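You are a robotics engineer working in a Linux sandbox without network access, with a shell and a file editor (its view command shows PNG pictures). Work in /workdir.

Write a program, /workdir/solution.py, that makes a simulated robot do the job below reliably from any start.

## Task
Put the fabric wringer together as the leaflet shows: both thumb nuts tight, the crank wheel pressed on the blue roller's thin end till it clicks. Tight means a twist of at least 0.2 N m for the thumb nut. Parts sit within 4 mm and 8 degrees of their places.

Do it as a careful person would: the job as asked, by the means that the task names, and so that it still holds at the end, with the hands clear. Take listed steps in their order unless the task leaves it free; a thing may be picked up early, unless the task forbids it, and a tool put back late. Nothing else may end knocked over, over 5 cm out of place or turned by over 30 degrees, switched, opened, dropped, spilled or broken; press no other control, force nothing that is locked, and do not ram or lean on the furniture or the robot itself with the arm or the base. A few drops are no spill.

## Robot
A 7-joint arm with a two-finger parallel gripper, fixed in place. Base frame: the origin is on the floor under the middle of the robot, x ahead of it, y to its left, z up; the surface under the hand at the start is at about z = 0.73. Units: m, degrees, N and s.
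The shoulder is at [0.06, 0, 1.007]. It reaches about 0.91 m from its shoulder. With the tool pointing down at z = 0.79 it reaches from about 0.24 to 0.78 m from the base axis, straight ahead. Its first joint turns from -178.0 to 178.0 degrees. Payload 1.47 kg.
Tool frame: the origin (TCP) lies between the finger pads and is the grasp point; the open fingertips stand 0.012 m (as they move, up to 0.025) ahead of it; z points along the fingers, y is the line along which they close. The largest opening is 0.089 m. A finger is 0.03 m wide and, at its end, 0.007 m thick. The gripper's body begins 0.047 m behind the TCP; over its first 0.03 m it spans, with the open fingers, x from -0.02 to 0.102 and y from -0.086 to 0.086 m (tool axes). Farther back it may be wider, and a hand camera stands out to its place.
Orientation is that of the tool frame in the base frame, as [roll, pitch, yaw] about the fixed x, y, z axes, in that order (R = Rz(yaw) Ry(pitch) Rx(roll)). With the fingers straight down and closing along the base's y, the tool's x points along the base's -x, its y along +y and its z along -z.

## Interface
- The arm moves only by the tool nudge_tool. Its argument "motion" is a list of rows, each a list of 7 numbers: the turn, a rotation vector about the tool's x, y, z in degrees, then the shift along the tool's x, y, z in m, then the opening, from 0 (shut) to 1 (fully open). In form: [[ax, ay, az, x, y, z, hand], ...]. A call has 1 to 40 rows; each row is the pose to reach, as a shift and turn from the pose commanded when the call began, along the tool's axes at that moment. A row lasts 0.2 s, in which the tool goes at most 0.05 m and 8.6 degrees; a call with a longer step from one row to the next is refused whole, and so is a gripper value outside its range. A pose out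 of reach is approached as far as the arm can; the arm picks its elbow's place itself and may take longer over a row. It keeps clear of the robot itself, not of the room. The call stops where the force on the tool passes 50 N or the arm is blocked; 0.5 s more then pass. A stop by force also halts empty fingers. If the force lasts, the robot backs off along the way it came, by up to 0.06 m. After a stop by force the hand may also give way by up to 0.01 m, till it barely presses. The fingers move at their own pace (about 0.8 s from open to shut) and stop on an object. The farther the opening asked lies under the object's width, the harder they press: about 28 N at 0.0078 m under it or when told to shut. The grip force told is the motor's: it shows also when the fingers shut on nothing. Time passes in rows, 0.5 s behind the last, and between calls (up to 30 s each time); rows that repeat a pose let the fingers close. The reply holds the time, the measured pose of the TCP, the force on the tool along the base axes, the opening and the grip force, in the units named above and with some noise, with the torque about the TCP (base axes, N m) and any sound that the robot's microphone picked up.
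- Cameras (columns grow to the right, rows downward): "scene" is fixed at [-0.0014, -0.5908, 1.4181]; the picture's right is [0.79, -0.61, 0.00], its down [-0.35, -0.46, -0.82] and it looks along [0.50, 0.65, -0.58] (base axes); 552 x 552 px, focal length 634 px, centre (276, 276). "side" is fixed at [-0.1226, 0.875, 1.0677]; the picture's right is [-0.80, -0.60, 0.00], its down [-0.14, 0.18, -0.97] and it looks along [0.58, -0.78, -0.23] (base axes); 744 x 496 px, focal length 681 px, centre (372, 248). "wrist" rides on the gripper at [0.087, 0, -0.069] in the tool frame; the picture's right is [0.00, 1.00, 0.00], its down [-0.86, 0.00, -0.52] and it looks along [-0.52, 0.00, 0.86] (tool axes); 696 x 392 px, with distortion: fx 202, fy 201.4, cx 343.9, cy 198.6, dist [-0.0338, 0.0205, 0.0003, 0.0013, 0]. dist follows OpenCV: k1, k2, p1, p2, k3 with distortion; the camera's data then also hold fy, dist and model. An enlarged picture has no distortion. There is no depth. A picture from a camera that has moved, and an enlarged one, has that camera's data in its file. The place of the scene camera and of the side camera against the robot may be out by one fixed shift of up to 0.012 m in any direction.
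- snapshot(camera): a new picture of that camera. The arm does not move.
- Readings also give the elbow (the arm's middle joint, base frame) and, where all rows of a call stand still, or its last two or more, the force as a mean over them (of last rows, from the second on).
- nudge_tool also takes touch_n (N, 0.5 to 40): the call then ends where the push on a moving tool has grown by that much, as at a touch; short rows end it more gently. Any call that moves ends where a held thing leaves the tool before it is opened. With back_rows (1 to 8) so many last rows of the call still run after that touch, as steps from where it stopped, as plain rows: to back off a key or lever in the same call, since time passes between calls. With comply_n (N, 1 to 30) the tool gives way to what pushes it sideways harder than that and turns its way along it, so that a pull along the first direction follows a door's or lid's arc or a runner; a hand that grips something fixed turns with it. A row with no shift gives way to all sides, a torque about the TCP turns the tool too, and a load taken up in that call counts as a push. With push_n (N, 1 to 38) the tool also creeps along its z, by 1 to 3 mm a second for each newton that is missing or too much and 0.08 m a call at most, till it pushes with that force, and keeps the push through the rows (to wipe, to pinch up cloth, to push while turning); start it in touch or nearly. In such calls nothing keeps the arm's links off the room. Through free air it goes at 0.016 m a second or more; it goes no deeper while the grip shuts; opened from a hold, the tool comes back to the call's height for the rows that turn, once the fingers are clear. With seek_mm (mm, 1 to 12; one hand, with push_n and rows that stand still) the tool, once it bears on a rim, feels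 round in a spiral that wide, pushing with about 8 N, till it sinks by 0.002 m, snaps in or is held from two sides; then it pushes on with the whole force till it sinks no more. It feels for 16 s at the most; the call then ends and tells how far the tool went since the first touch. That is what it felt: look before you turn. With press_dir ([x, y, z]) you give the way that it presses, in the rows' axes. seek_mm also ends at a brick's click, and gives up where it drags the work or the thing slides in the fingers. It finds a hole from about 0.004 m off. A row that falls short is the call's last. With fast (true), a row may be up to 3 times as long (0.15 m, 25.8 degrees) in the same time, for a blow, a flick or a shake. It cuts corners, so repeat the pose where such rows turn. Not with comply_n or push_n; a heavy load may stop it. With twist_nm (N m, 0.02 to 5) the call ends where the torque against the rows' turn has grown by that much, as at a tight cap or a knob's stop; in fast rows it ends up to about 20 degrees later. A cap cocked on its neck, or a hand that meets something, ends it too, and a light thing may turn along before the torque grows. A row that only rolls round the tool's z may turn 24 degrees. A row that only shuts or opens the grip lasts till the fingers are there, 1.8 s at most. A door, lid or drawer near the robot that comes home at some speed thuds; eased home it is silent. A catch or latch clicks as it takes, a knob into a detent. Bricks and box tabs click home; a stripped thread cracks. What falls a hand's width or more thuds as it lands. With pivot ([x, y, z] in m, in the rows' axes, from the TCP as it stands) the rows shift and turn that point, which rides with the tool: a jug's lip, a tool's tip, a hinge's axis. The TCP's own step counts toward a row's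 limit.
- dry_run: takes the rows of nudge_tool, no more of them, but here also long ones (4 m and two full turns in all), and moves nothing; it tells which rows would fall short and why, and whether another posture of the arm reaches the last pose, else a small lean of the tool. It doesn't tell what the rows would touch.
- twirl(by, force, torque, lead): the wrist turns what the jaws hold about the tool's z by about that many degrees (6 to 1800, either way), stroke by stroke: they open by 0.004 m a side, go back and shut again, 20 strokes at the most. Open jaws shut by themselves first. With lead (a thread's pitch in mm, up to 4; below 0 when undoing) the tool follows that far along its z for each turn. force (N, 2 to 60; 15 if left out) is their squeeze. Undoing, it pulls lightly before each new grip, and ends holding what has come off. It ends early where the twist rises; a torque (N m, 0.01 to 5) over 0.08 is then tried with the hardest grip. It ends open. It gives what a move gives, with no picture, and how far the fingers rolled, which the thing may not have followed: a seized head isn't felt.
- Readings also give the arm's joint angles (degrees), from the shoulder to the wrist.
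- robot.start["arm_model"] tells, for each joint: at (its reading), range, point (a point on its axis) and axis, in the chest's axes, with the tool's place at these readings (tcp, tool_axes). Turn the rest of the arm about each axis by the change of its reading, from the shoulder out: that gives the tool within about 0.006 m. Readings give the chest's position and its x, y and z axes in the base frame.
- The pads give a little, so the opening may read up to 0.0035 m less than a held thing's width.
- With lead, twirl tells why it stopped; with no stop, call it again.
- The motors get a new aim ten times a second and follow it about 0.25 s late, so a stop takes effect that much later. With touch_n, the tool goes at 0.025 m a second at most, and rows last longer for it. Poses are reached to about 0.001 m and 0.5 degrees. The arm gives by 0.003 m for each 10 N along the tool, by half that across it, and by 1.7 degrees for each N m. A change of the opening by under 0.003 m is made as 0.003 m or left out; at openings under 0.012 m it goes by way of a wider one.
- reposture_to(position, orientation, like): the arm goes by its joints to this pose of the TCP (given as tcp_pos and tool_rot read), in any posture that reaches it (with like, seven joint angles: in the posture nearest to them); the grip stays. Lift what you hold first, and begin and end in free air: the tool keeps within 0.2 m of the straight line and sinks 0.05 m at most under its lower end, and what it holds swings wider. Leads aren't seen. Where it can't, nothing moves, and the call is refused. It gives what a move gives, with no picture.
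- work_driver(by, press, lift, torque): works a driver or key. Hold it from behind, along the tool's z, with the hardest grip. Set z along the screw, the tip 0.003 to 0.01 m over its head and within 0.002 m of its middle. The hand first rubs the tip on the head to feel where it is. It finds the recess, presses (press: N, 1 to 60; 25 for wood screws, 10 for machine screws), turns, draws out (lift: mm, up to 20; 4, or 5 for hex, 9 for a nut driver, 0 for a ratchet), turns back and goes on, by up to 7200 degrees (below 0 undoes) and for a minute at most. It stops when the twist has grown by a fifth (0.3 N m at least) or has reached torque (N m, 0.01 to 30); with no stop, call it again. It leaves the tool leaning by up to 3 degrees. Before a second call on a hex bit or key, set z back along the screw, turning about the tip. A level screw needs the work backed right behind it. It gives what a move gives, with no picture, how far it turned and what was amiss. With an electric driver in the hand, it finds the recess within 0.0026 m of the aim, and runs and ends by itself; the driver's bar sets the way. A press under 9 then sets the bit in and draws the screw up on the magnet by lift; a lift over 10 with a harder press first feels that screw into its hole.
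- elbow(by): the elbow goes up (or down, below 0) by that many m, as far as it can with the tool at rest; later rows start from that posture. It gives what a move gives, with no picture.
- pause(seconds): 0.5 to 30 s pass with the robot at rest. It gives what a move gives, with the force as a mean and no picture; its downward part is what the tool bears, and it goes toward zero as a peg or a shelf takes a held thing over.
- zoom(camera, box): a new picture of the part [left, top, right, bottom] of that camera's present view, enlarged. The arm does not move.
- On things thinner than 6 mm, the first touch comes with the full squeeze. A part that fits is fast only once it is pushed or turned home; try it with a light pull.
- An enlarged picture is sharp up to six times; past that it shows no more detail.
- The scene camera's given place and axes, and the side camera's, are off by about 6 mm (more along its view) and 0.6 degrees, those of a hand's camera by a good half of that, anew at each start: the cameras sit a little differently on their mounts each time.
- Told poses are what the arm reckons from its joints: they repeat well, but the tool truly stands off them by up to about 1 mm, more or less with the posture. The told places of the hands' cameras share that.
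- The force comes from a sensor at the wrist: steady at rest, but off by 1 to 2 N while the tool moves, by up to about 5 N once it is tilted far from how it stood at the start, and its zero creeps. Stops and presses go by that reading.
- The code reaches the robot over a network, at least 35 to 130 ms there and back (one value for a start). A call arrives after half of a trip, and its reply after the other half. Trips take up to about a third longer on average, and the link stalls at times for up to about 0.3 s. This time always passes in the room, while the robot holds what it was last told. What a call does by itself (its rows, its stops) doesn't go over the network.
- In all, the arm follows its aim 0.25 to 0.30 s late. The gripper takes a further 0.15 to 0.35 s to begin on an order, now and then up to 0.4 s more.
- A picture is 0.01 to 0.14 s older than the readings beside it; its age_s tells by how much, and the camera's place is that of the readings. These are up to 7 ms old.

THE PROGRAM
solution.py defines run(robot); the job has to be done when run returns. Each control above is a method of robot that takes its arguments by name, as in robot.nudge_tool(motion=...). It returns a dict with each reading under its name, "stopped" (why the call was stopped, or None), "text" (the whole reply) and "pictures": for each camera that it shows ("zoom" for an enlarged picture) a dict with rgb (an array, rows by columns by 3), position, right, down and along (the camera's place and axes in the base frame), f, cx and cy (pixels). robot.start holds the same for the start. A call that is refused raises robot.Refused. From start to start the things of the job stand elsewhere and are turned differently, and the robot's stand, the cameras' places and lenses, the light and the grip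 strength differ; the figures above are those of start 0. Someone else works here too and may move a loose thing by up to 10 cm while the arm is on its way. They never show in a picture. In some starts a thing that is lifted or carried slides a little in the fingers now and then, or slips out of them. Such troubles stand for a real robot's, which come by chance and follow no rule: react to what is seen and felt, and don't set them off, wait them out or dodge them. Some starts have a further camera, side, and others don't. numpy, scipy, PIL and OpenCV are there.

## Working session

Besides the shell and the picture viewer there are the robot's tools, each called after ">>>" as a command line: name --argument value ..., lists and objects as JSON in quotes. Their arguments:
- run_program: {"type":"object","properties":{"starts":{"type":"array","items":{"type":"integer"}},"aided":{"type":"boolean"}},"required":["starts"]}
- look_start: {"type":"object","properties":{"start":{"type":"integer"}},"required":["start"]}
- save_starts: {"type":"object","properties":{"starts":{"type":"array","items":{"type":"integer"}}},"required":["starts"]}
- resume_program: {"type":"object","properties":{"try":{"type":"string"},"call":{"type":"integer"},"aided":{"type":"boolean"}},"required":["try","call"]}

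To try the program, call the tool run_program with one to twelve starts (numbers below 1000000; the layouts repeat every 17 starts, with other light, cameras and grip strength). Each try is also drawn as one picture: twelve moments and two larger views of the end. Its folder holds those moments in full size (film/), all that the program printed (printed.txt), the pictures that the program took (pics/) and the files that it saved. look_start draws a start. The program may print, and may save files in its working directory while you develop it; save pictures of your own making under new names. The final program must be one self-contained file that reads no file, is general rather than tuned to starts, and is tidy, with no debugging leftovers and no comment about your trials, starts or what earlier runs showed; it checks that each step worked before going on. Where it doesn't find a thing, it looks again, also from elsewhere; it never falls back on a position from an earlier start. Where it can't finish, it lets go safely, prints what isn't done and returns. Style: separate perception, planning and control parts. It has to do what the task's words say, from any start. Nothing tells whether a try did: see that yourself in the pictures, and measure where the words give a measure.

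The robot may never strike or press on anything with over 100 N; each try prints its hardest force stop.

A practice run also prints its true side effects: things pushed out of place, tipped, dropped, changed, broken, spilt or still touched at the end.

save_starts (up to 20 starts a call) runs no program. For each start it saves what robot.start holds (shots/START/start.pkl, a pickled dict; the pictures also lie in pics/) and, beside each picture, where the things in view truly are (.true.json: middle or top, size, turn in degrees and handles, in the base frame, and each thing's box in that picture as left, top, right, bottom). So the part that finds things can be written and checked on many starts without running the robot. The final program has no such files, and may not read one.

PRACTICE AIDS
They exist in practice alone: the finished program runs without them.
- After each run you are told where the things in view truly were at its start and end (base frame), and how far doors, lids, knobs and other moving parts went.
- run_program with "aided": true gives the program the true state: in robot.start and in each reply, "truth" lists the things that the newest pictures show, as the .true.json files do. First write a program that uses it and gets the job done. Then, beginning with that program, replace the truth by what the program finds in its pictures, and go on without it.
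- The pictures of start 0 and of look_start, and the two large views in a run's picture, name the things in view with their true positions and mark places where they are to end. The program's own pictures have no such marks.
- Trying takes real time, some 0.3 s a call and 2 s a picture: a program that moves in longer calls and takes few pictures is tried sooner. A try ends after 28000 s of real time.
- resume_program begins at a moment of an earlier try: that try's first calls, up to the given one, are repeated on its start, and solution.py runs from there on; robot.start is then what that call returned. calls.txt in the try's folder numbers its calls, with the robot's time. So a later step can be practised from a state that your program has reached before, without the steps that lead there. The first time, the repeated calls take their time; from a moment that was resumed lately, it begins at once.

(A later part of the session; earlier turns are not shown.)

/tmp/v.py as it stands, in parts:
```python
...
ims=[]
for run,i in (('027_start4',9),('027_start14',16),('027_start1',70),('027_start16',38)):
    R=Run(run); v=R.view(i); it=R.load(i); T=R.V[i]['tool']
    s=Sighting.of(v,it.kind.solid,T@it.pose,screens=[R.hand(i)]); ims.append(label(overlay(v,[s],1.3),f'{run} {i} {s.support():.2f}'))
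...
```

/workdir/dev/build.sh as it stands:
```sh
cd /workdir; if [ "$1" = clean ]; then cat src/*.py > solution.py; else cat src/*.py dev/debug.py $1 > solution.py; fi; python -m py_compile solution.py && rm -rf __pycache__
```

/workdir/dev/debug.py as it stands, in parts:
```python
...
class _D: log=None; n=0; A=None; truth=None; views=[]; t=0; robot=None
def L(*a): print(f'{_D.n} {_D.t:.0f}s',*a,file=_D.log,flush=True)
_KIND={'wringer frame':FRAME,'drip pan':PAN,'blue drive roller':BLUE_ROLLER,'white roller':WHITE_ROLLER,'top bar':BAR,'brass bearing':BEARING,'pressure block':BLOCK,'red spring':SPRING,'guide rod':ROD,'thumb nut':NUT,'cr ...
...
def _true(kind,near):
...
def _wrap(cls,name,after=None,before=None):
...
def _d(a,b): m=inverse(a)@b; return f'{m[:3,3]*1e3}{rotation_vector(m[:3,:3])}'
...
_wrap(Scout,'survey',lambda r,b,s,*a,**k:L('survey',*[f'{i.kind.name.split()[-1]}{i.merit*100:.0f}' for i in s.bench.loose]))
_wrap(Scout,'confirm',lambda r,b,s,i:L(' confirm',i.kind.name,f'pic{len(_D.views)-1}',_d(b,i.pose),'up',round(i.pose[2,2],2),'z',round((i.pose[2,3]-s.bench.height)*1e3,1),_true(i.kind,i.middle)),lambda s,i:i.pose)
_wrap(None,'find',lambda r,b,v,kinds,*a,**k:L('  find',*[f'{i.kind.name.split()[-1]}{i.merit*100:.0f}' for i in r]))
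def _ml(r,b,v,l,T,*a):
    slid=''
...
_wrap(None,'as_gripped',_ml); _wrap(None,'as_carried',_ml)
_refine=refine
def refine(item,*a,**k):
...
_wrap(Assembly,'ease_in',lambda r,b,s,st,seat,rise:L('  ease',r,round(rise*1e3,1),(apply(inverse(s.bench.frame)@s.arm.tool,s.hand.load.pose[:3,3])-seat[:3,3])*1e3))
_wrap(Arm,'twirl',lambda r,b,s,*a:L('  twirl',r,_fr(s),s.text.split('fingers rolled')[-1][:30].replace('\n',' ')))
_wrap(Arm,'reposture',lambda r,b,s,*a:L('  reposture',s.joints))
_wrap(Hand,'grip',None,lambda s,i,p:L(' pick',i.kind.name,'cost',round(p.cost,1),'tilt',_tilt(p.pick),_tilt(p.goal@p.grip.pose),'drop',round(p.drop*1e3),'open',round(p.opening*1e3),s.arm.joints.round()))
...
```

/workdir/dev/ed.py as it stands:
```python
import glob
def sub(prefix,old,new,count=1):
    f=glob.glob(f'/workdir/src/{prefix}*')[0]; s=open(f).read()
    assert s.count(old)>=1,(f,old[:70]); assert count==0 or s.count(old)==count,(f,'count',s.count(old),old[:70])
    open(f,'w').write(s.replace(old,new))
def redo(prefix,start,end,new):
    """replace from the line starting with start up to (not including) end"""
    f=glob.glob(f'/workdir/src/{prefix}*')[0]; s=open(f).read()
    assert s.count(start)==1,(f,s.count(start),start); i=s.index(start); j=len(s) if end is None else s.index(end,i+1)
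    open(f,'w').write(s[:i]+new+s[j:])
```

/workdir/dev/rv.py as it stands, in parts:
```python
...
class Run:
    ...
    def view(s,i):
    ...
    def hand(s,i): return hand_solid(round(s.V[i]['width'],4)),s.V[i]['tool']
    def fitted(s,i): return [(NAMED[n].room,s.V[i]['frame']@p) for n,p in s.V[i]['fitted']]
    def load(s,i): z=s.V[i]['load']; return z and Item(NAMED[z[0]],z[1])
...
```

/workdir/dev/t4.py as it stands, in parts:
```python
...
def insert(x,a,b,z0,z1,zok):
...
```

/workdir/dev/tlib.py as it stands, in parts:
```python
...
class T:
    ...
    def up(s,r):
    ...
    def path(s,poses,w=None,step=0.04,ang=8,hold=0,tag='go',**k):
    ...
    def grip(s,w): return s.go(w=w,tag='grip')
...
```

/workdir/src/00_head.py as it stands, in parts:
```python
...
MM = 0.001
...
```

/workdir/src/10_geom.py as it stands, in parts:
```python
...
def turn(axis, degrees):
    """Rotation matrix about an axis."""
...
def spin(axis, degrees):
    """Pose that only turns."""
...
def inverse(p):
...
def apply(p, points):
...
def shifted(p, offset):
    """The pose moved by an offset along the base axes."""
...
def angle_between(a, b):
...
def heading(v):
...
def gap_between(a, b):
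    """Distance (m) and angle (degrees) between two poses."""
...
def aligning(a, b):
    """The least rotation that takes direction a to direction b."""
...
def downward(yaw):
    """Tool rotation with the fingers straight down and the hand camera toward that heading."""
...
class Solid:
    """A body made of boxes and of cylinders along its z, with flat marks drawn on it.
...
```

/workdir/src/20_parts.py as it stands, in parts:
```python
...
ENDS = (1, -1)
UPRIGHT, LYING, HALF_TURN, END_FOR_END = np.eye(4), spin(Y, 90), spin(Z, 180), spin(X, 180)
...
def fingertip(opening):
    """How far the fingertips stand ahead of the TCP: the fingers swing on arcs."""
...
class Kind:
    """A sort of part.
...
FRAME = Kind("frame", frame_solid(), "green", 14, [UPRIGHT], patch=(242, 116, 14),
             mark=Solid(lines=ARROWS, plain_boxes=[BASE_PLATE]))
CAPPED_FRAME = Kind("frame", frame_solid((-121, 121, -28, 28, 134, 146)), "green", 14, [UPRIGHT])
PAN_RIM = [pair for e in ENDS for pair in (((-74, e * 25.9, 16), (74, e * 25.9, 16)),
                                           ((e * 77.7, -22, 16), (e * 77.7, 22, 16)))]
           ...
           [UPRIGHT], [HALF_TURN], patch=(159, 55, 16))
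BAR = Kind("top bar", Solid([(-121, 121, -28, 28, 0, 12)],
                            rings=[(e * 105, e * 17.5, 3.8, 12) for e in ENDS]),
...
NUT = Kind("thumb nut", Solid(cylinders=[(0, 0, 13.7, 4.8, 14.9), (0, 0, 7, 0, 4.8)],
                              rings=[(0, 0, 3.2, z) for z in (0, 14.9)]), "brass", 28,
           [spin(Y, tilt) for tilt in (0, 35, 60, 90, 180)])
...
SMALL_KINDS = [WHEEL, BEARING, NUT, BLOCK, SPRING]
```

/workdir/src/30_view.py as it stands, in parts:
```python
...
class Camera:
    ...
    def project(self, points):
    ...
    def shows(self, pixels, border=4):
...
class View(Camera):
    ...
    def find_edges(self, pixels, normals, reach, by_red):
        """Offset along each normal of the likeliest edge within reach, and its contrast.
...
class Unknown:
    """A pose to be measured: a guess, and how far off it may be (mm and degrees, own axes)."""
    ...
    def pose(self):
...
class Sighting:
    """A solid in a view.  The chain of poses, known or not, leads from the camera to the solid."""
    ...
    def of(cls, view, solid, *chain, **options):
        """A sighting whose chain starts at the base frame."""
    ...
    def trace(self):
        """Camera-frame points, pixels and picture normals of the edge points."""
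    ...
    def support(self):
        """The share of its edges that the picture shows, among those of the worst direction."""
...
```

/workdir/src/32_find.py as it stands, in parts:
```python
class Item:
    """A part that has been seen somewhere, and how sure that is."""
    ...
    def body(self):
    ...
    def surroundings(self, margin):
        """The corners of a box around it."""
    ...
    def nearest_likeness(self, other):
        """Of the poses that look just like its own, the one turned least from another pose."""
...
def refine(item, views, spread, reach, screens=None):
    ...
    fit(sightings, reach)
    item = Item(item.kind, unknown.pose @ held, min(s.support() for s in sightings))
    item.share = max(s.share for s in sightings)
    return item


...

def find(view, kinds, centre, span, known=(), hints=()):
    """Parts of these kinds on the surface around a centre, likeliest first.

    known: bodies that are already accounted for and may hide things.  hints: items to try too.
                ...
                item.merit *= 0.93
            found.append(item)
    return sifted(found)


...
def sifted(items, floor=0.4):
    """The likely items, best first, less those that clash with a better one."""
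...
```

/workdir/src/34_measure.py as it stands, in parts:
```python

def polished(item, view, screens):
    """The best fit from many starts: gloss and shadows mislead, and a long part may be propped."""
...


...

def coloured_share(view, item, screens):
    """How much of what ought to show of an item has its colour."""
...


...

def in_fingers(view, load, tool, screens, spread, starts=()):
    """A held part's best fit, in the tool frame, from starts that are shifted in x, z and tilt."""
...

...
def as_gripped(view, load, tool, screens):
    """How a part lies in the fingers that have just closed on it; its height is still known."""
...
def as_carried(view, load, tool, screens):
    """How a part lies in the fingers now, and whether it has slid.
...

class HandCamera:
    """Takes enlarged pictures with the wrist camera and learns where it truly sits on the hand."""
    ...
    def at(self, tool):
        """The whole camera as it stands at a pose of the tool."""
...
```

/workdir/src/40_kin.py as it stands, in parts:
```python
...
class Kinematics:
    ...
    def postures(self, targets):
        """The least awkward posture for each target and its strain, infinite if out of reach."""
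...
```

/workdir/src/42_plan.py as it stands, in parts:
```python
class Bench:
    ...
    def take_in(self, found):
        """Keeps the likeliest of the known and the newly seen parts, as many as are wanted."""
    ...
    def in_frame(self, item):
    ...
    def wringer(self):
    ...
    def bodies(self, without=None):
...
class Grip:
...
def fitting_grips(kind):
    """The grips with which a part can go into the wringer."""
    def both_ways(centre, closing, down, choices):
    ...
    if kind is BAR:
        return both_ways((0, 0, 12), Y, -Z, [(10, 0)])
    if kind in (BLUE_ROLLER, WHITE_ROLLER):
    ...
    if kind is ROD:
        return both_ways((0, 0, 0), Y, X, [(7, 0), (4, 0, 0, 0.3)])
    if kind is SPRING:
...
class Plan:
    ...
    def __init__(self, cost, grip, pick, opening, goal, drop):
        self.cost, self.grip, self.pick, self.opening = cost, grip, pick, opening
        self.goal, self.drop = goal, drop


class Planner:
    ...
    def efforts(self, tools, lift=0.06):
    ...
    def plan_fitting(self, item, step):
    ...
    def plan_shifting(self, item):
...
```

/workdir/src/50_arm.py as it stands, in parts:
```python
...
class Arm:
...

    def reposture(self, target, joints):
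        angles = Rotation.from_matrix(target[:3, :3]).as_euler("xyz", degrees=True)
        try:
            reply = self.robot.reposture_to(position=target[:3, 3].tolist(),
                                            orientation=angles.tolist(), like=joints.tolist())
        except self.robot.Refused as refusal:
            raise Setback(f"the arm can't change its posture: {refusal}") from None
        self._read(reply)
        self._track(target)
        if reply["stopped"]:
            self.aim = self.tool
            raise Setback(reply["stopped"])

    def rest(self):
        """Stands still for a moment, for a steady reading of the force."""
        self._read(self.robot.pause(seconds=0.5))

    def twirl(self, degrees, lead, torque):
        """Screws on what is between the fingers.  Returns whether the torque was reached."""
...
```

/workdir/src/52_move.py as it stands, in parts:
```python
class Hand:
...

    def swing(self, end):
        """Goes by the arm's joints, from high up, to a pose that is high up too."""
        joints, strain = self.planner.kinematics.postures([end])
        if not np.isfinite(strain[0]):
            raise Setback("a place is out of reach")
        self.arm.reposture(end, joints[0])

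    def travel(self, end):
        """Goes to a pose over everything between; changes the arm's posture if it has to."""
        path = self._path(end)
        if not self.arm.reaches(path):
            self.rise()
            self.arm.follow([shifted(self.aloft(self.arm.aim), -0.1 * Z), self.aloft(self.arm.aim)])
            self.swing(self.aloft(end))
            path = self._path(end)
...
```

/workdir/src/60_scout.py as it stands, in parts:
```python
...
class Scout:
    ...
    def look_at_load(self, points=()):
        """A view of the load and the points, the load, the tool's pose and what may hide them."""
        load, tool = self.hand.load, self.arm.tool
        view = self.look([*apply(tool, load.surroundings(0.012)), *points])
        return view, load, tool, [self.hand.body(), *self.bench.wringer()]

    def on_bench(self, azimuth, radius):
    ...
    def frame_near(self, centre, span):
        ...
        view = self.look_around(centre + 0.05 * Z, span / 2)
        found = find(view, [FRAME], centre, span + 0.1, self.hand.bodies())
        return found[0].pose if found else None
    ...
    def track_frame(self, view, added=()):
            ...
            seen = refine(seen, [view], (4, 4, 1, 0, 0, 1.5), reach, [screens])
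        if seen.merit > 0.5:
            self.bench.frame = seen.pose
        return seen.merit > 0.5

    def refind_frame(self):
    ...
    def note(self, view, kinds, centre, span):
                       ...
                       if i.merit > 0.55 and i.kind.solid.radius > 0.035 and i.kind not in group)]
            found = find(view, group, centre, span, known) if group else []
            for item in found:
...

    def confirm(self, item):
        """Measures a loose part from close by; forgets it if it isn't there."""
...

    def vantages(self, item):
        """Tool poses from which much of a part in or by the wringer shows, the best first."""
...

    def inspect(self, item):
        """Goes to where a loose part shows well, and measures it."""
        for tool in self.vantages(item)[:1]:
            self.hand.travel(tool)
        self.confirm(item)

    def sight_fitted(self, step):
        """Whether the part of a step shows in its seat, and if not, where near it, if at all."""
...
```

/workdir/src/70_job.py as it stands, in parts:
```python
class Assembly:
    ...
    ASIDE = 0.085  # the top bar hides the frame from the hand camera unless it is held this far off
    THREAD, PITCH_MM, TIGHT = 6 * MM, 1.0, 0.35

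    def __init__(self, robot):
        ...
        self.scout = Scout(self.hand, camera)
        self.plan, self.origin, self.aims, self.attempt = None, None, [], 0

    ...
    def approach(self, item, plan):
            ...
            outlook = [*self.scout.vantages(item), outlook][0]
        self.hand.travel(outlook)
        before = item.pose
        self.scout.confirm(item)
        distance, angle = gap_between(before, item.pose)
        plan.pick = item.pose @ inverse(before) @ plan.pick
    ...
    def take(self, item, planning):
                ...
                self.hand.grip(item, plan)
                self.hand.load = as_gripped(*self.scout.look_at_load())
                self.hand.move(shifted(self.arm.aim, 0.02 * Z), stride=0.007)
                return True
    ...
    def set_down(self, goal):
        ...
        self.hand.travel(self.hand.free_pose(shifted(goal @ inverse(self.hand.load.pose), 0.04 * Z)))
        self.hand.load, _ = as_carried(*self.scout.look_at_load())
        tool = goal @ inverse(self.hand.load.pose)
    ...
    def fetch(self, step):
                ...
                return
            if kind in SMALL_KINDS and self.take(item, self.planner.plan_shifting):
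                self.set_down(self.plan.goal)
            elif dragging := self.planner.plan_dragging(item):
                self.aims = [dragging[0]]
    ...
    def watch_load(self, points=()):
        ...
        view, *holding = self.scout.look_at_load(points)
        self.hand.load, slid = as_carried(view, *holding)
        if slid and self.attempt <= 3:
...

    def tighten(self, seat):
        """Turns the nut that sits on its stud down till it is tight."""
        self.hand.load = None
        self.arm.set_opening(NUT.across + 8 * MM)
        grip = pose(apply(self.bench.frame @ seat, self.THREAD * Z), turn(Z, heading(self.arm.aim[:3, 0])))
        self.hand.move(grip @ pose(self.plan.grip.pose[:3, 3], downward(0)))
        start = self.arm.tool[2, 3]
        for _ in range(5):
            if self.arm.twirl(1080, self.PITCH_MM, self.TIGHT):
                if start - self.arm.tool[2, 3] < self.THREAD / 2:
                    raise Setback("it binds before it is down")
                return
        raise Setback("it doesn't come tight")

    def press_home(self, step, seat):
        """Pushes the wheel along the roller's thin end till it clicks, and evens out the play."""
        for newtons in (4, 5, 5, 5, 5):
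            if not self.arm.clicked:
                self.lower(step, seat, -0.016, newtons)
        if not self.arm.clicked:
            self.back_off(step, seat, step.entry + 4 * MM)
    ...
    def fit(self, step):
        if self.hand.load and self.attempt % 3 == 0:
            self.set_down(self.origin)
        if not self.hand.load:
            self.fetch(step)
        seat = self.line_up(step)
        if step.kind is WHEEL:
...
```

View /workdir/dev/m.png

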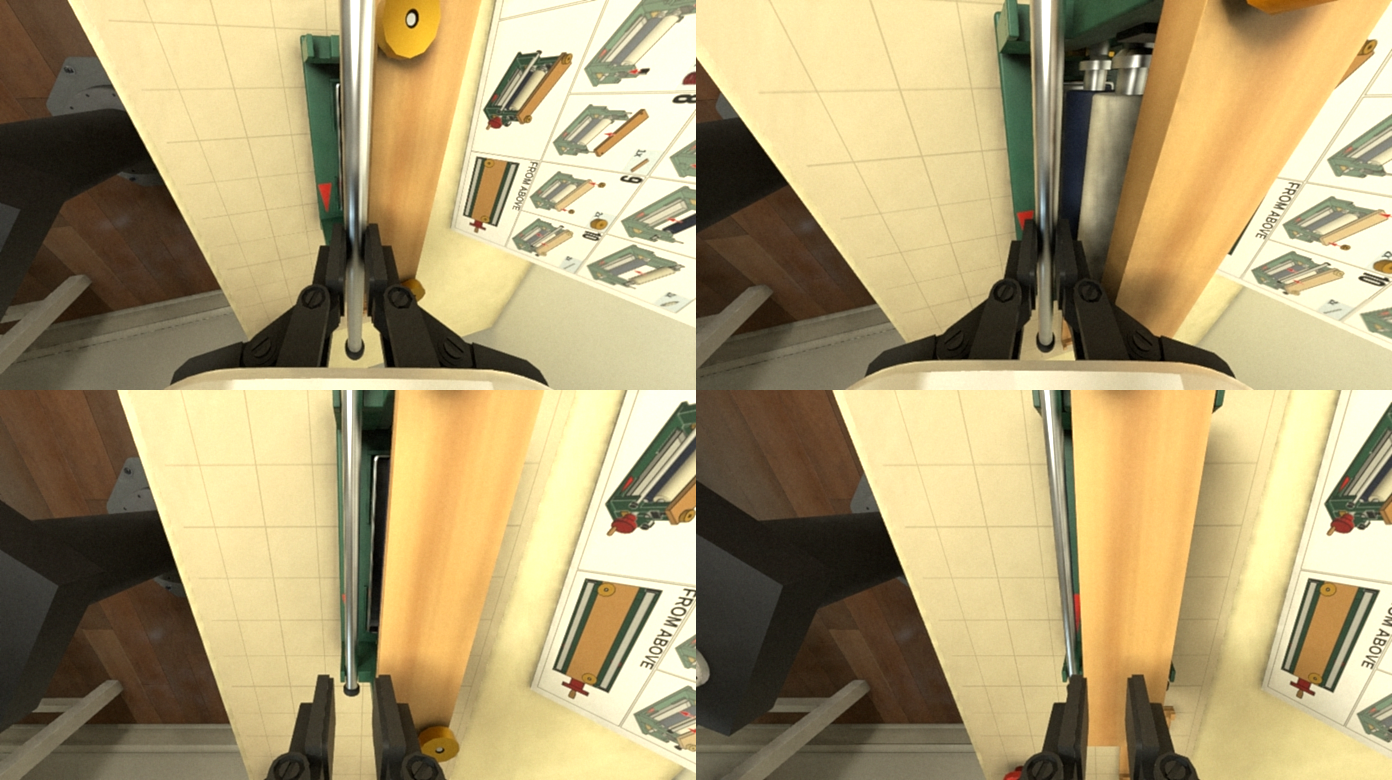

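```bash
cd /workdir && grep "load" runs/027_start4/log.txt | head -6 | cut -c1-120; sed -i "s/R=Run(run); v=R.view(i)/R=Run(run); i=next(j for j in range(i-1,999) if R.load(j)); v=R.view(i)/; s/('027_start14',16)/('027_start14',16)/" /tmp/v.py; OMP_NUM_THREADS=1 python /tmp/v.py
```

```text
35 64s   load pic9 0.57 [11.5  0.   0.2][-0.  -0.5 -0.6] true[-6.8  0.4 -5. ] tilt0 
40 73s   load pic10 0.63 [ 7.4  0.2 -4.1][-0.1  3.8 -0.2] true[-14.7   0.5   1. ] tilt0 SLID
44 82s   load pic11 0.63 [ 1.2 -0.   1.1][0.  1.1 0.4] true[-16.1  -0.3   0.5] tilt3 SLID
48 88s SETBACK it has slid in the fingers ['fit', 'line_up', 'aim_at', 'sight', 'watch_load']
67 115s   load pic15 0.71 [-0.2  0.3 -0.3][ 0.  -0.2 -0. ] true[ 0.2 -0.5  0.6] tilt0 
72 124s   load pic16 0.48 [ 0.1 -0.   0. ][-0.   0.   0.1] true[0.4 0.4 0.5] tilt0 
```

View /workdir/dev/m.png

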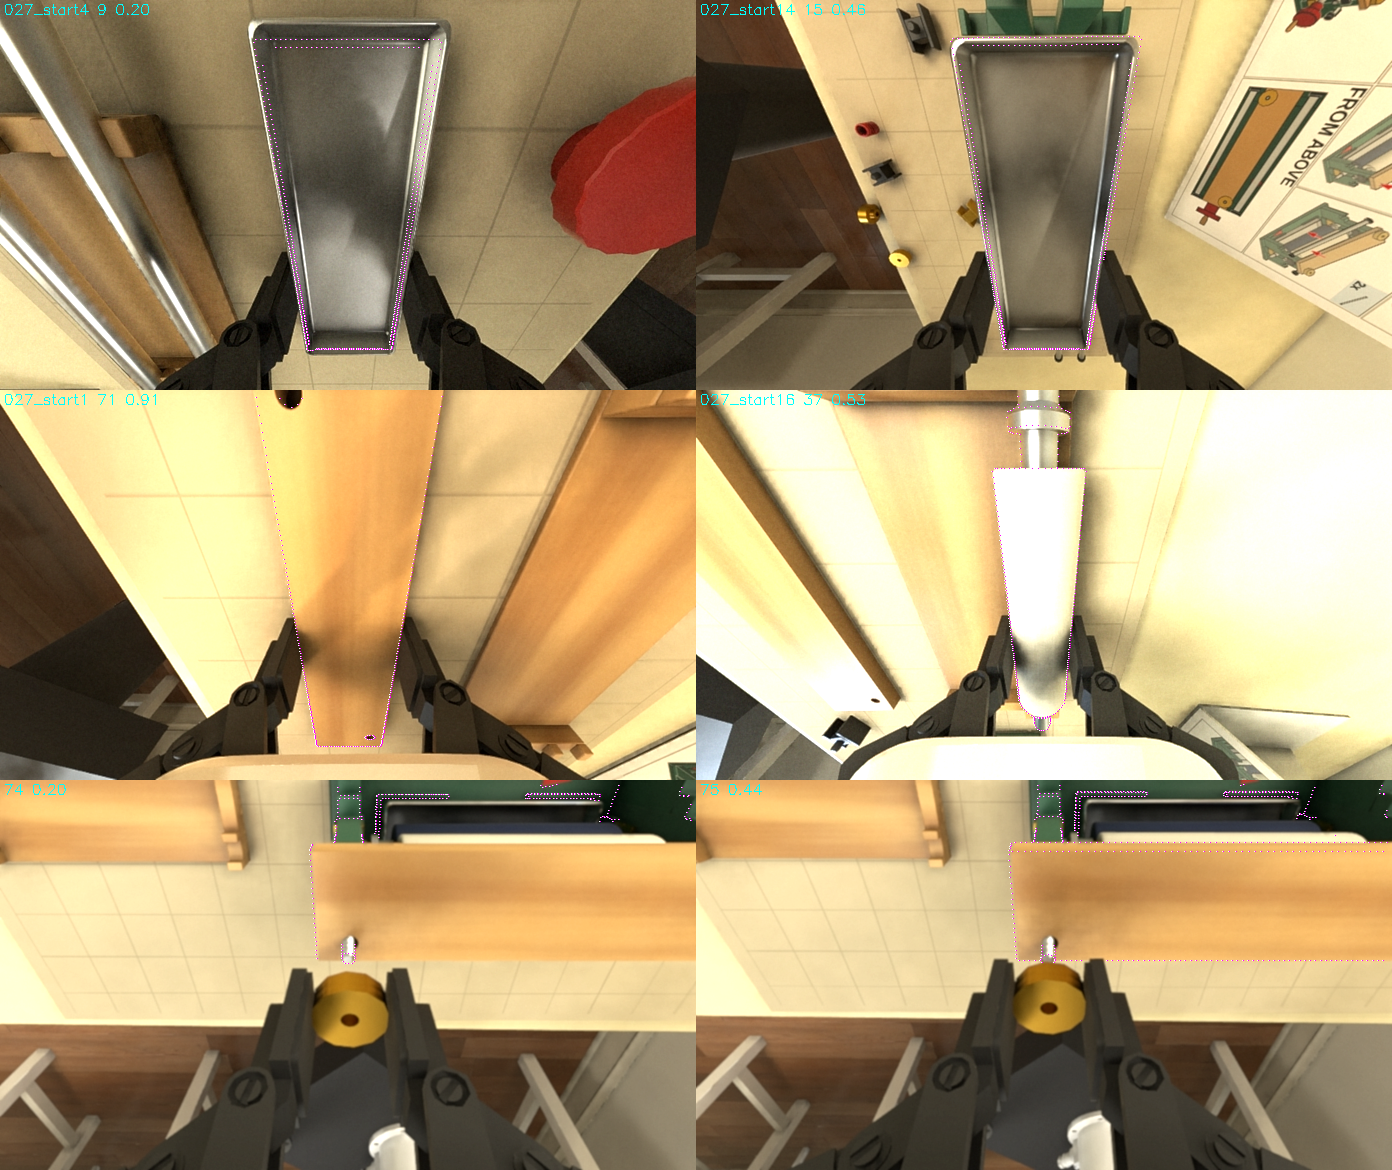

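```bash
cd /workdir && cat > /tmp/v.py <<'EOF'
exec(open('/workdir/dev/rv.py').read())
R=Run('027_start9')
for i in (74,75,79,80):
    v=R.view(i); z=R.V[i]; scr=[R.hand(i),(NUT.room,z['tool']@R.load(i).pose),*R.fitted(i)[:-1]]; F=R.V[i+1]['frame']
    for sc in ([],scr):
        s=Sighting.of(v,CAPPED_FRAME.solid,F,screens=sc); P=s.points*1e3
        print(i,len(P),((np.abs(np.abs(P[:,1])-28)<.1)&(P[:,2]>133)).sum(),round(s.support(),2),apply(inverse(F),v.eye[:3,3])*1e3,v.focal)
    _,px,n=s.trace(); off,con=v.find_edges(px,n,2*max(1.2,.6*MM*s.scale),s.by_red)
    for name,m in (('bar',P[:,2]>133),('low',P[:,2]<=133)):
        for d,mm in (('h',np.abs(n[:,1])>.7),('v',np.abs(n[:,0])>.7)):
            q=m&mm
            if q.any(): print('   ',name,d,q.sum(),'con',np.median(con[q]).round(2),'off',np.median(np.abs(off[q])).round(2),'slack',round(max(1.2,.6*MM*s.scale),1))
EOF
OMP_NUM_THREADS=1 python /tmp/v.py; grep -h "  frame" runs/027_*/log.txt | awk '{print $5}' | sort -n | awk '{a[NR]=$1} END{print NR,a[1],a[3],a[6],a[int(NR*.05)],a[int(NR*.2)],a[int(NR*.5)]}'; grep "confirm drip" runs/027_*/log.txt | cut -c1-150
```

```text
74 594 202 0.46 [-103.6    68.38  277.33] 320.6
74 318 5 0.2 [-103.6    68.38  277.33] 320.6
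    bar h 6 con 0.13 off 0.99 slack 1.2
    bar v 43 con 0.1 off 1.24 slack 1.2
    low h 175 con 0.25 off 1.71 slack 1.2
    low v 94 con 0.16 off 0.55 slack 1.2
75 590 197 0.43 [-104.11   67.47  267.44] 306.1
75 497 193 0.44 [-104.11   67.47  267.44] 306.1
    bar h 191 con 0.14 off 0.21 slack 1.2
    bar v 43 con 0.11 off 1.59 slack 1.2
    low h 169 con 0.12 off 1.54 slack 1.2
    low v 94 con 0.16 off 0.67 slack 1.2
79 958 277 0.54 [-147.65   54.29  273.98] 319.5
79 885 267 0.54 [-147.65   54.29  273.98] 319.5
    bar h 284 con 0.16 off 0.96 slack 1.2
    bar v 70 con 0.16 off 1.93 slack 1.2
    low h 331 con 0.32 off 0.7 slack 1.2
    low v 200 con 0.27 off 0.54 slack 1.2
80 1030 278 0.58 [-148.02   58.53  268.  ] 307.1
80 797 180 0.57 [-148.02   58.53  268.  ] 307.1
    bar h 203 con 0.1 off 0.41 slack 1.2
    bar v 38 con 0.16 off 0.86 slack 1.2
    low h 359 con 0.34 off 1.28 slack 1.2
    low v 197 con 0.29 off 1.02 slack 1.2
315 0.39 0.42 0.45 0.49 0.68 0.79
runs/027_start1/log.txt:31 59s  confirm drip pan pic8 [-1.6  0.9  0.1][0.  0.  0.5] up 1.0 z 0.0 true[0.1 1.4 0.1] tilt0
runs/027_start14/log.txt:31 60s  confirm drip pan pic8 [ 5.5  0.5 -2.5][0.  0.  0.6] up 1.0 z 0.0 true[ 0.5 -0.2 -0.4] tilt0
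runs/027_start14/log.txt:54 97s  confirm drip pan pic13 [0.7 0.2 0. ][-0.   0.   0.2] up 1.0 z 0.0 true[ 1.2 -0.6 -0.4] tilt0
runs/027_start14/log.txt:77 136s  confirm drip pan pic18 [-3.8  2.9 -5.8][12.2  6.8 -0.5] up 0.97 z -5.8 true[ 1.9 -0.8  5.6] tilt0
runs/027_start14/log.txt:86 151s  confirm drip pan pic19 [11.8  0.1  0.6][ -7.8 -10.5   0.1] up 1.0 z -6.6 true[4.4 1.7 6.3] tilt0
runs/027_start14/log.txt:95 163s  confirm drip pan pic20 [4.6 2.8 6.2][-4.3  3.6  1. ] up 1.0 z 0.0 true[ 0.8  0.5 -0.4] tilt0
runs/027_start14/log.txt:98 168s  confirm drip pan pic21 [-0.  -0.5  0. ][ 0.  0. -0.] up 1.0 z 0.0 true[ 0.4  0.1 -0.4] tilt0
runs/027_start16/log.txt:31 60s  confirm drip pan pic8 [-1.2  0.7 -1. ][0.  0.  0.2] up 1.0 z 0.0 true[-0.3  1.4 -1.3] tilt0
runs/027_start2/log.txt:31 65s  confirm drip pan pic8 [-0.4  0.5  1.7][0.  0.  0.1] up 1.0 z 0.0 true[-1.  -0.1 -0.4] tilt0
runs/027_start3/log.txt:31 60s  confirm drip pan pic8 [-0.7 -0.8 -1. ][-2.   0.8  0.3] up 1.0 z 0.1 true[ 0.5 -1.7 -0.6] tilt0
runs/027_start4/log.txt:31 58s  confirm drip pan pic8 [-2.9  0.7 -6. ][0.  0.  0.3] up 1.0 z -5.0 true[ 3.3 -2.4  4.7] tilt0
runs/027_start4/log.txt:51 90s  confirm drip pan pic12 [16.7  2.3  0.5][5.8 8.7 0.6] up 0.98 z -4.5 true[1.9 0.9 4.3] tilt0
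runs/027_start4/log.txt:60 104s  confirm drip pan pic13 [ 8.8 -3.1  6.3][-5.8 -8.7 -1. ] up 1.0 z 0.0 true[ 1.  -0.3 -0.3] tilt0
runs/027_start4/log.txt:63 109s  confirm drip pan pic14 [-0.9 -0.4  0. ][0.  0.  0.2] up 1.0 z 0.0 true[ 0.1  0.  -0.3] tilt0
runs/027_start7/log.txt:31 60s  confirm drip pan pic8 [ 5.3 -1.7 -0. ][ 0.   0.  -0.6] up 1.0 z 0.0 true[-0.2  0.2 -0.2] tilt0
runs/027_start9/log.txt:31 59s  confirm drip pan pic8 [ 3.1 -1.2  0.2][0.  0.  1.2] up 1.0 z 0.0 true[ 1.1 -1.1 -0.3] tilt0
```

```bash
cd /workdir && cat > /tmp/v.py <<'EOF'
exec(open('/workdir/dev/rv.py').read())
def variant(L,W,rim):
    lines=[pair for e in ENDS for pair in (((-74,e*(W-rim),16),(74,e*(W-rim),16)),((e*(L-rim),-22,16),(e*(L-rim),22,16)))] if rim else []
    return Kind('p',Solid([(-L,L,-W,W,0,16)],lines=lines),'steel',56,[UPRIGHT])
def only(L,W):
    lines=[pair for e in ENDS for pair in (((-75,e*W,16),(75,e*W,16)),((e*L,-23,16),(e*L,23,16)))]
    return Kind('p',Solid(plain_boxes=[(-L,L,-W,W,0,16)],lines=lines),'steel',56,[UPRIGHT])
K=[variant(79.5,27.7,1.8),variant(79.5,27.7,0),variant(80,28,0),variant(80,28,2),only(79.5,27.7),only(80,28)]
tab=[]
for s in (1,2,3,7,9,14,16):
    R=Run(f'027_start{s}'); n=0
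    for i,z in enumerate(R.V):
        if z['load'] and z['load'][0]=='drip pan' and n<3:
            n+=1; v=R.view(i); it=R.load(i)
            tab.append([in_fingers(v,Item(k,it.pose),z['tool'],[R.hand(i)],(2,.6,1,.3,1,1)).merit for k in K])
print(np.array(tab).mean(0),np.array(tab).min(0))
R=Run('027_start14'); v=R.view(15); im=cv2.imread(R.files[15]); R2=Run('027_start4'); im2=cv2.imread(R2.files[9])
cv2.imwrite('dev/m.png',np.hstack([cv2.resize(im[20:110,240:460],None,fx=3,fy=3,interpolation=cv2.INTER_CUBIC),cv2.resize(im2[10:100,240:460],None,fx=3,fy=3,interpolation=cv2.INTER_CUBIC)]))
EOF
OMP_NUM_THREADS=1 python /tmp/v.py
```

```text
[0.71 0.78 0.78 0.67 0.82 0.81] [0.58 0.6  0.59 0.52 0.67 0.4 ]
```

View /workdir/dev/m.png

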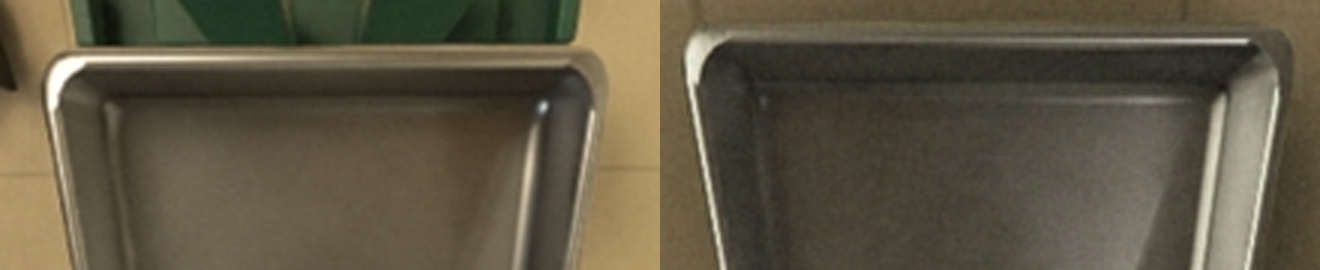

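```bash
cd /workdir && cat > /tmp/e.py <<'EOF'
import sys; sys.path.insert(0,'dev')
from ed import *
redo('20','PAN_RIM =','BAR = Kind','''PAN_RIM = [pair for e in ENDS for pair in (((-75, e * 27.7, 16), (75, e * 27.7, 16)),
                                           ((e * 79.5, -23, 16), (e * 79.5, 23, 16)))]
PAN = Kind("drip pan", Solid(lines=PAN_RIM, plain_boxes=[(-79.5, 79.5, -27.7, 27.7, 0, 16)]),
           "steel", 56, [UPRIGHT], [HALF_TURN], patch=(159, 55, 16))
''')
sub('42','both_ways((0, 0, 12), Y, -Z, [(10, 0)])','both_ways((0, 0, 12), Y, -Z, [(10, -25)])')
sub('42','[(7, 0), (4, 0, 0, 0.3)]','[(7, -27), (4, -27, 0, 0.3)]')
sub('42','''    """The grips with which a part can go into the wringer."""''','''    """The grips with which a part can go in.  On a long part, an end lies under the camera."""''')
sub('32','''def find(view, kinds, centre, span, known=(), hints=()):
    """Parts of these kinds on the surface around a centre, likeliest first.
''','''def find(view, kinds, centre, span, known=(), hints=()):
    """What may be parts of these kinds on the surface around a centre; some may be the same thing.
''')
sub('32','''            found.append(item)
    return sifted(found)''','''            found.append(item)
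    return found''')
sub('60','found = find(view, [FRAME], centre, span + 0.1, self.hand.bodies())','found = sifted(find(view, [FRAME], centre, span + 0.1, self.hand.bodies()))')
sub('60','found = find(view, group, centre, span, known) if group else []','found = sifted(find(view, group, centre, span, known))')
redo('34','def polished(','def coloured_share','''def depths(item, view):
    """The poses, higher and lower, at which an item would look about the same in a view."""
    ray = view.eye[:3, 3] - item.middle
    return [shifted(item.pose, ray / ray[2] * rise * MM) for rise in (0, -9, -4, 6, 14)]


def variations(item):
    """Poses around an item's: gloss and shadows mislead, and a long part may be propped up."""
    if item.kind in SMALL_KINDS:
        return [shifted(item.pose, distance * MM * turn(Z, yaw) @ X)
                for distance in (3.5, 7) for yaw in range(0, 360, 60)]
    anchor, rolls = item.anchor(), (0,) if item.kind.round else (0, -18, 18)
    return [anchor @ spin(Y, pitch) @ spin(X, roll) @ inverse(anchor) @ item.pose
            for roll in rolls for pitch in (-6, 6, -13, 13, 0)]


def locate(item, views, screens, height):
    """What truly lies about where an item was seen, from close views of it; or None."""
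    small, best = item.kind in SMALL_KINDS, None
    kinds = [k for k in SMALL_KINDS if k.colour == item.kind.colour] if small else [item.kind]
    centre, span = item.middle * (1, 1, 0) + height * Z, 2 * item.kind.solid.radius + 0.06
    guesses = [(guess, view) for view, hiding in zip(views, screens)
               for guess in find(view, kinds, centre, span, hiding, [item])
               if guess.merit > 0.4 and np.linalg.norm(guess.middle - item.middle) < 0.03]
    guesses.sort(key=lambda pair: -pair[0].merit)

    def improve(kind, starts, spread):
        nonlocal best
        for start in starts:
            if best is None or best.merit < 0.82:
                seen = refine(Item(kind, start), views, spread, (3 if small else 6) * MM, screens)
                seen.merit *= np.mean([min(1, 0.3 + coloured_share(view, seen, hiding))
                                       for view, hiding in zip(views, screens)])
                if best is None or seen.merit > best.merit + 0.03:
                    best = seen

    if not guesses:
        return None
    for guess, view in guesses[:6]:
        improve(guess.kind, depths(guess, view), (3, 3, 3, 4, 4, 8) if small else (5, 5, 4, 0, 0, 3))
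    improve(best.kind, variations(best), (3, 3, 3, 8, 8, 8) if small else (6, 6, 8, 4, 4, 3))
    return settled(best, views, screens, height) if best.merit > 0.35 else None


def settled(item, views, screens, height):
    """A part fitted again as lying flat, and at the mat's height, if that is about how it lies."""
    down = item.pose[:3, :3].T @ -Z
    flat = down * (1, 1, 0) if item.kind.round and abs(down[2]) < 0.7 else np.round(down)
    if angle_between(down, flat) > (9 if item.kind in SMALL_KINDS else 2) or np.abs(flat).sum() > 1.5:
        return item
    rotation = item.pose[:3, :3] @ aligning(flat, down)
    level = pose(item.middle - rotation @ item.kind.solid.middle, rotation)
    sunk = height - apply(level, item.kind.skin)[:, 2].min()
    on_mat = abs(sunk) < 3 * MM
    guess = Item(item.kind, shifted(level, sunk * on_mat * Z))
    found = refine(guess, views, (2, 2, 0 if on_mat else 2, 0, 0, 5), 2 * MM, screens)
    return Item(item.kind, found.pose, item.merit)


''')
sub('32','''    item = Item(item.kind, unknown.pose @ held, min(s.support() for s in sightings))
''','''    support = np.average([s.support() for s in sightings], 0, [s.share + 1e-6 for s in sightings])
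    item = Item(item.kind, unknown.pose @ held, support)
''')
redo('34','def in_fingers(','class HandCamera','''def in_fingers(view, load, tool, screens, spread, start=(0, 0, 0)):
    """A held part fitted to a view, in the tool frame, from a start shifted in x, z and tilt."""
    pads = pose((fingertip(load.kind.across) - 5 * MM) * Z)
    x, z, tilt = start
    unknown = Unknown(pads @ pose((x * MM, 0, z * MM), turn(Y, tilt)), spread)
    sighting = Sighting.of(view, load.kind.solid, tool, unknown, inverse(pads) @ load.pose,
                           screens=screens)
    fit([sighting], 3 * MM)
    return Item(load.kind, unknown.pose @ inverse(pads) @ load.pose, sighting.support())


class Hold:
    """How a part lay in the fingers when they had just closed, for telling later if it has slid.

    At that moment its height is known.  Later, one picture shows well that it has slid, but
    hardly whether along the fingers or across them.
    """

    RESTING, STEADY = (2.5, 0.6, 0.2, 0.3, 0.3, 1), (0.15, 0.3, 0.1, 0, 0, 0.2)
    FREE = (3, 0.3, 3, 0.3, 4, 0.3)

    def __init__(self, view, load, tool, screens):
        self.load = in_fingers(view, load, tool, screens, self.RESTING)
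        self.looks = [self.load, in_fingers(view, self.load, tool, screens, self.FREE)]

    def review(self, view, tool, screens):
        """The part as it lies in the fingers now, and whether it has slid."""
        steady = [in_fingers(view, look, tool, screens, self.STEADY) for look in self.looks]
        merit = max(seen.merit for seen in steady)
        if merit < 0.8:
            starts = itertools.product((0, 4, -4), (0, 4, -4), (0, -6, 6))
            free = max((in_fingers(view, self.load, tool, screens, self.FREE, s) for s in starts),
                       key=lambda seen: round(seen.merit, 1))
            if free.merit > merit + 0.15 and all(
                    self._seeming_slide(view, tool, screens, look, free) > 1.3 * MM for look in self.looks):
                return free, True
        return steady[0], False

    @staticmethod
    def _seeming_slide(view, tool, screens, before, after):
        """How far the part's edges have moved as the camera sees them."""
        sighting = Sighting.of(view, before.kind.solid, tool @ before.pose, screens=screens)
        points, pixels, normals = sighting.trace()
        moved = view.project(apply(tool @ after.pose, sighting.points)) - pixels
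        return (np.abs((moved * normals).sum(axis=1)) * points[:, 2] / view.focal).max(initial=0)


''')
sub('60','''        """A view of the load and the points, the load, the tool's pose and what may hide them."""
        load, tool = self.hand.load, self.arm.tool
        view = self.look([*apply(tool, load.surroundings(0.012)), *points])
        return view, load, tool, [self.hand.body(), *self.bench.wringer()]
''','''        """A view of the load and the points, the tool's pose, and what may hide the load."""
        tool = self.arm.tool
        view = self.look([*apply(tool, self.hand.load.surroundings(0.012)), *points])
        return view, tool, [self.hand.body(), *self.bench.wringer()]
''')
sub('34','def __init__(self, view, load, tool, screens):','def __init__(self, load, view, tool, screens):')
redo('60','    def confirm(','    def vantages','''    def beside(self, item, outlook):
        """Tool poses near an outlook that give a second view of an item, the best first."""
        cloud, options = self.hand.cloud(), []
        for offset, cost in ((0.075 * Y, 0), (-0.075 * Y, 0), (-0.08 * X, 0.3)):
            tool = self.planner.cleared(shifted(outlook, outlook[:3, :3] @ offset * (1, 1, 0)), cloud)
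            share = Sighting.of(self.camera.at(tool), *item.body, screens=self.bench.wringer()).share
            options.append((cost - 3 * share + 2 * gap_between(tool, self.arm.tool)[0]
                            + 4 * (tool - outlook)[2, 3], tool))
        costs = self.planner.efforts([o[1] for o in options], 0.02) / 4 + [o[0] for o in options]
        return [options[i][1] for i in np.argsort(costs) if np.isfinite(costs[i])]

    def confirm(self, item, outlook):
        """Measures a loose part from an outlook and from beside it; forgets it if it isn't there."""
        views, screens = [], []
        for tool in [*self.beside(item, outlook)[:1], outlook]:
            self.hand.travel(tool)
            views.append(self.look(item.surroundings(0.025)))
            screens.append(self.screens(item))
        seen = locate(item, views, screens, self.bench.height)
        if seen is None or seen.kind is not item.kind:
            self.bench.loose.remove(item)
            self.doubted.append(item)
            self.bench.take_in([seen] if seen else [])
            raise Setback("it isn't where it was seen")
        item.pose, item.merit = seen.nearest_likeness(item.pose), max(seen.merit, 0.9)
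        item.seen_closely = True
        for other in self.bench.loose:
            if other is not item and views[-1].shows(views[-1].project(other.surroundings(0))).all():
                again = refine(other, views[-1:], (2, 2, 0.5, 0, 0, 4), 3 * MM, [self.screens(other)])
                if again.merit > 0.6 and again.share > 0.7:
                    other.pose = again.pose

''')
redo('60','    def inspect(','    def sight_fitted','''    def inspect(self, item):
        """Measures a loose part from where it shows well."""
        self.confirm(item, [*self.vantages(item), self.arm.aim][0])

''')
sub('70','''        self.hand.travel(outlook)
        before = item.pose
        self.scout.confirm(item)
''','''        before = item.pose
        self.scout.confirm(item, outlook)
''')
sub('70','''                self.hand.load = as_gripped(*self.scout.look_at_load())
''','''                self.hold = Hold(self.hand.load, *self.scout.look_at_load())
                self.hand.load = self.hold.load
                if self.hold.looks[1].merit < 0.4 and self.attempt <= 3:
                    self.bench.loose.append(item)
                    self.hand.let_go()
                    raise Setback("it doesn't lie in the fingers as it should")
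''')
sub('70','self.hand.load, _ = as_carried(*self.scout.look_at_load())','self.hand.load, _ = self.hold.review(*self.scout.look_at_load())')
sub('70','self.hand.load, slid = as_carried(view, *holding)','self.hand.load, slid = self.hold.review(view, *holding)')
sub('70','self.plan, self.origin, self.aims, self.attempt = None, None, [], 0','''self.plan, self.hold, self.origin = None, None, None
        self.aims, self.attempt = [], 0''')
sub('70','''        if self.hand.load and self.attempt % 3 == 0:
            self.set_down(self.origin)
''','''        if self.hand.load and self.attempt % 3 == 0:
            self.set_down(self.origin)
        elif self.hand.load and not self.bench.in_frame(Item(step.kind, self.plan.goal), 0.02, True):
            self.set_down(self.plan.goal)
''')
sub('70',"not self.bench.in_frame(Item(step.kind, self.plan.goal), 0.02, True)","self.plan.shifting")
sub('42','''        self.goal, self.drop = goal, drop
''','''        self.goal, self.drop, self.shifting = goal, drop, False
''')
sub('70','''            if kind in SMALL_KINDS and self.take(item, self.planner.plan_shifting):
''','''            if kind in SMALL_KINDS and self.take(item, self.planner.plan_shifting):
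                self.plan.shifting = True
''')
# nut
redo('70','    def tighten(','    def press_home','''    def tighten(self, seat):
        """Turns the nut that sits on its stud down till it is tight."""
        load, self.hand.load, turned = self.hand.load, None, 0
        self.arm.set_opening(NUT.across + 8 * MM)
        for _ in range(5):
            left = max(0, self.THREAD - turned / 360 * self.PITCH)
            nut = pose(apply(self.bench.frame @ seat, left * Z), turn(Z, heading(self.arm.aim[:3, 0])))
            self.hand.move(nut @ pose(self.plan.grip.pose[:3, 3], downward(0)))
            rolled, tight = self.arm.twirl(1080, self.PITCH, self.TIGHT)
            turned += rolled
            if tight and turned / 360 * self.PITCH > self.THREAD / 2:
                return
            if tight:
                self.arm.twirl(-turned - 540, -self.PITCH)
                self.arm.set_opening(0)
                self.hand.load = load
                raise Setback("it binds before it is down")
        raise Setback("it doesn't come tight")

''')
sub('70','THREAD, PITCH_MM, TIGHT = 6 * MM, 1.0, 0.35','THREAD, PITCH, TIGHT = 6 * MM, 1 * MM, 0.35')
redo('50','    def twirl(',None,'''    def twirl(self, degrees, pitch, torque=None):
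        """Screws what is between the fingers.  Returns how far, and if the torque was reached."""
        limit = {"torque": torque} if torque else {}
        reply = self.robot.twirl(by=float(np.clip(degrees, -1800, 1800)), lead=pitch / MM, **limit)
        self._read(reply)
        self.aim, self.opening = self.tool, self.width
        return abs(reply["fingers rolled"]), "rose to the torque" in (reply["stopped"] or "")
''')
redo('50','    def reposture(','    def rest(','''    def reposture(self, target, joints):
        """Goes to a pose by way of the joints.  Returns whether there was a way."""
        angles = Rotation.from_matrix(target[:3, :3]).as_euler("xyz", degrees=True)
        try:
            reply = self.robot.reposture_to(position=target[:3, 3].tolist(),
                                            orientation=angles.tolist(), like=joints.tolist())
        except self.robot.Refused:
            return False
        self._read(reply)
        self._track(target)
        if reply["stopped"]:
            self.aim = self.tool
            raise Setback(reply["stopped"])
        return True

''')
redo('52','    def swing(','    def travel','''    def swing(self, end):
        """Goes by the arm's joints, from high up, to a pose that is high up too."""
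        here = self.arm.aim[:3, 3]
        plain = self.aloft(pose(here, downward(heading(here - self.planner.kinematics.shoulder))))
        joints, strain = self.planner.kinematics.postures([end, plain])
        if not np.isfinite(strain[0]):
            raise Setback("a place is out of reach")
        if not self.arm.reposture(end, joints[0]):
            if not self.arm.reposture(plain, joints[1]):
                self.arm.follow([plain])
            if not self.arm.reposture(end, joints[0]):
                raise Setback("the arm finds no way to change its posture")

''')
sub('60','''        if seen.merit > 0.5:
            self.bench.frame = seen.pose
        return seen.merit > 0.5
''','''        found = seen.merit > (0.5 if seen.kind is FRAME else 0.36)
        if found:
            self.bench.frame = seen.pose
        return found
''')
s=open('dev/debug.py').read()
i=s.index('def _ml('); j=s.index('_refine=refine')
s=s[:i]+'''def _ml(r,l,T,tag):
    mid=np.vstack(l.kind.room.hulls); mid=(mid.min(0)+mid.max(0))/2; c=[t for t in _D.truth or [] if _KIND.get(t['name']) is l.kind]; e=''
    if c: t=min(c,key=lambda t:np.linalg.norm(t['centre']-T[:3,3])); e=f"true{(apply(inverse(T),t['centre'])-apply(r.pose,mid))*1e3} tilt{t['tilt']}"
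    L('  load',f'pic{len(_D.views)-1}',round(r.merit,2),_d(pose(.015*Z),r.pose@inverse(l.pose)@pose(.015*Z)),e,tag)
_wrap(Hold,'__init__',lambda r,b,s,l,v,T,*a:_ml(s.load,l,T,f'hold {s.looks[1].merit:.2f}'))
_wrap(Hold,'review',lambda r,b,s,v,T,*a:_ml(r[0],s.load,T,'SLID' if r[1] else ''))
_wrap(None,'locate',lambda r,b,*a:L('  locate',r and (r.kind.name,round(float(r.merit),2))))
'''+s[j:]
s=s.replace("lambda r,b,s,i:L(' confirm'","lambda r,b,s,i,o:L(' confirm'").replace("_true(i.kind,i.middle)),lambda s,i:i.pose)","_true(i.kind,i.middle)),lambda s,i,o:i.pose)")
s=s.replace("""_wrap(None,'find',lambda r,b,v,kinds,*a,**k:L('  find',*[f'{i.kind.name.split()[-1]}{i.merit*100:.0f}' for i in r]))""","")
s=s.replace("s.text.split('fingers rolled')[-1][:30].replace('\\n',' ')","")
s=s.replace("L('  reposture',s.joints)","L('  reposture',r,s.joints)")
open('dev/debug.py','w').write(s)
EOF
python /tmp/e.py && grep -n "twirl" dev/tlib.py | cut -c1-200; grep -h -o "fingers rolled[^\"]\{0,40\}" -r runs/0*/printed.txt dev/*.py | head -3; cat > dev/xc.py <<'EOF'

def _xc(robot):
    A=Assembly(robot); A.persist('frame',A.get_ready); rec=[]
    for it in sorted(A.bench.loose,key=lambda i:heading(i.middle)):
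        step=next(s for s in LEAFLET if s.kind is it.kind); A.attempt=1
        plan=A.planner.plan_fitting(it,step) or (it.kind in SMALL_KINDS and A.planner.plan_shifting(it))
        try:
            if plan: A.approach(it,plan)
            else: A.scout.inspect(it)
            if it.pose[2,2]<.95 and it.kind in SMALL_KINDS: A.scout.inspect(it)
        except Setback as e: L('SETBACK',e)
_run=_xc
_loc=locate
def locate(item,views,screens,h):
    _D.states[len(_D.views)-1]=(item.kind.name,item.pose,len(views)); return _loc(item,views,screens,h)
EOF
bash dev/build.sh dev/xc.py
```

```text
fingers rolled: 1050.0 | strokes: 7 # 18
fingers rolled: 1050.0
fingers rolled: 900.0 | strokes: 6 # 20
```

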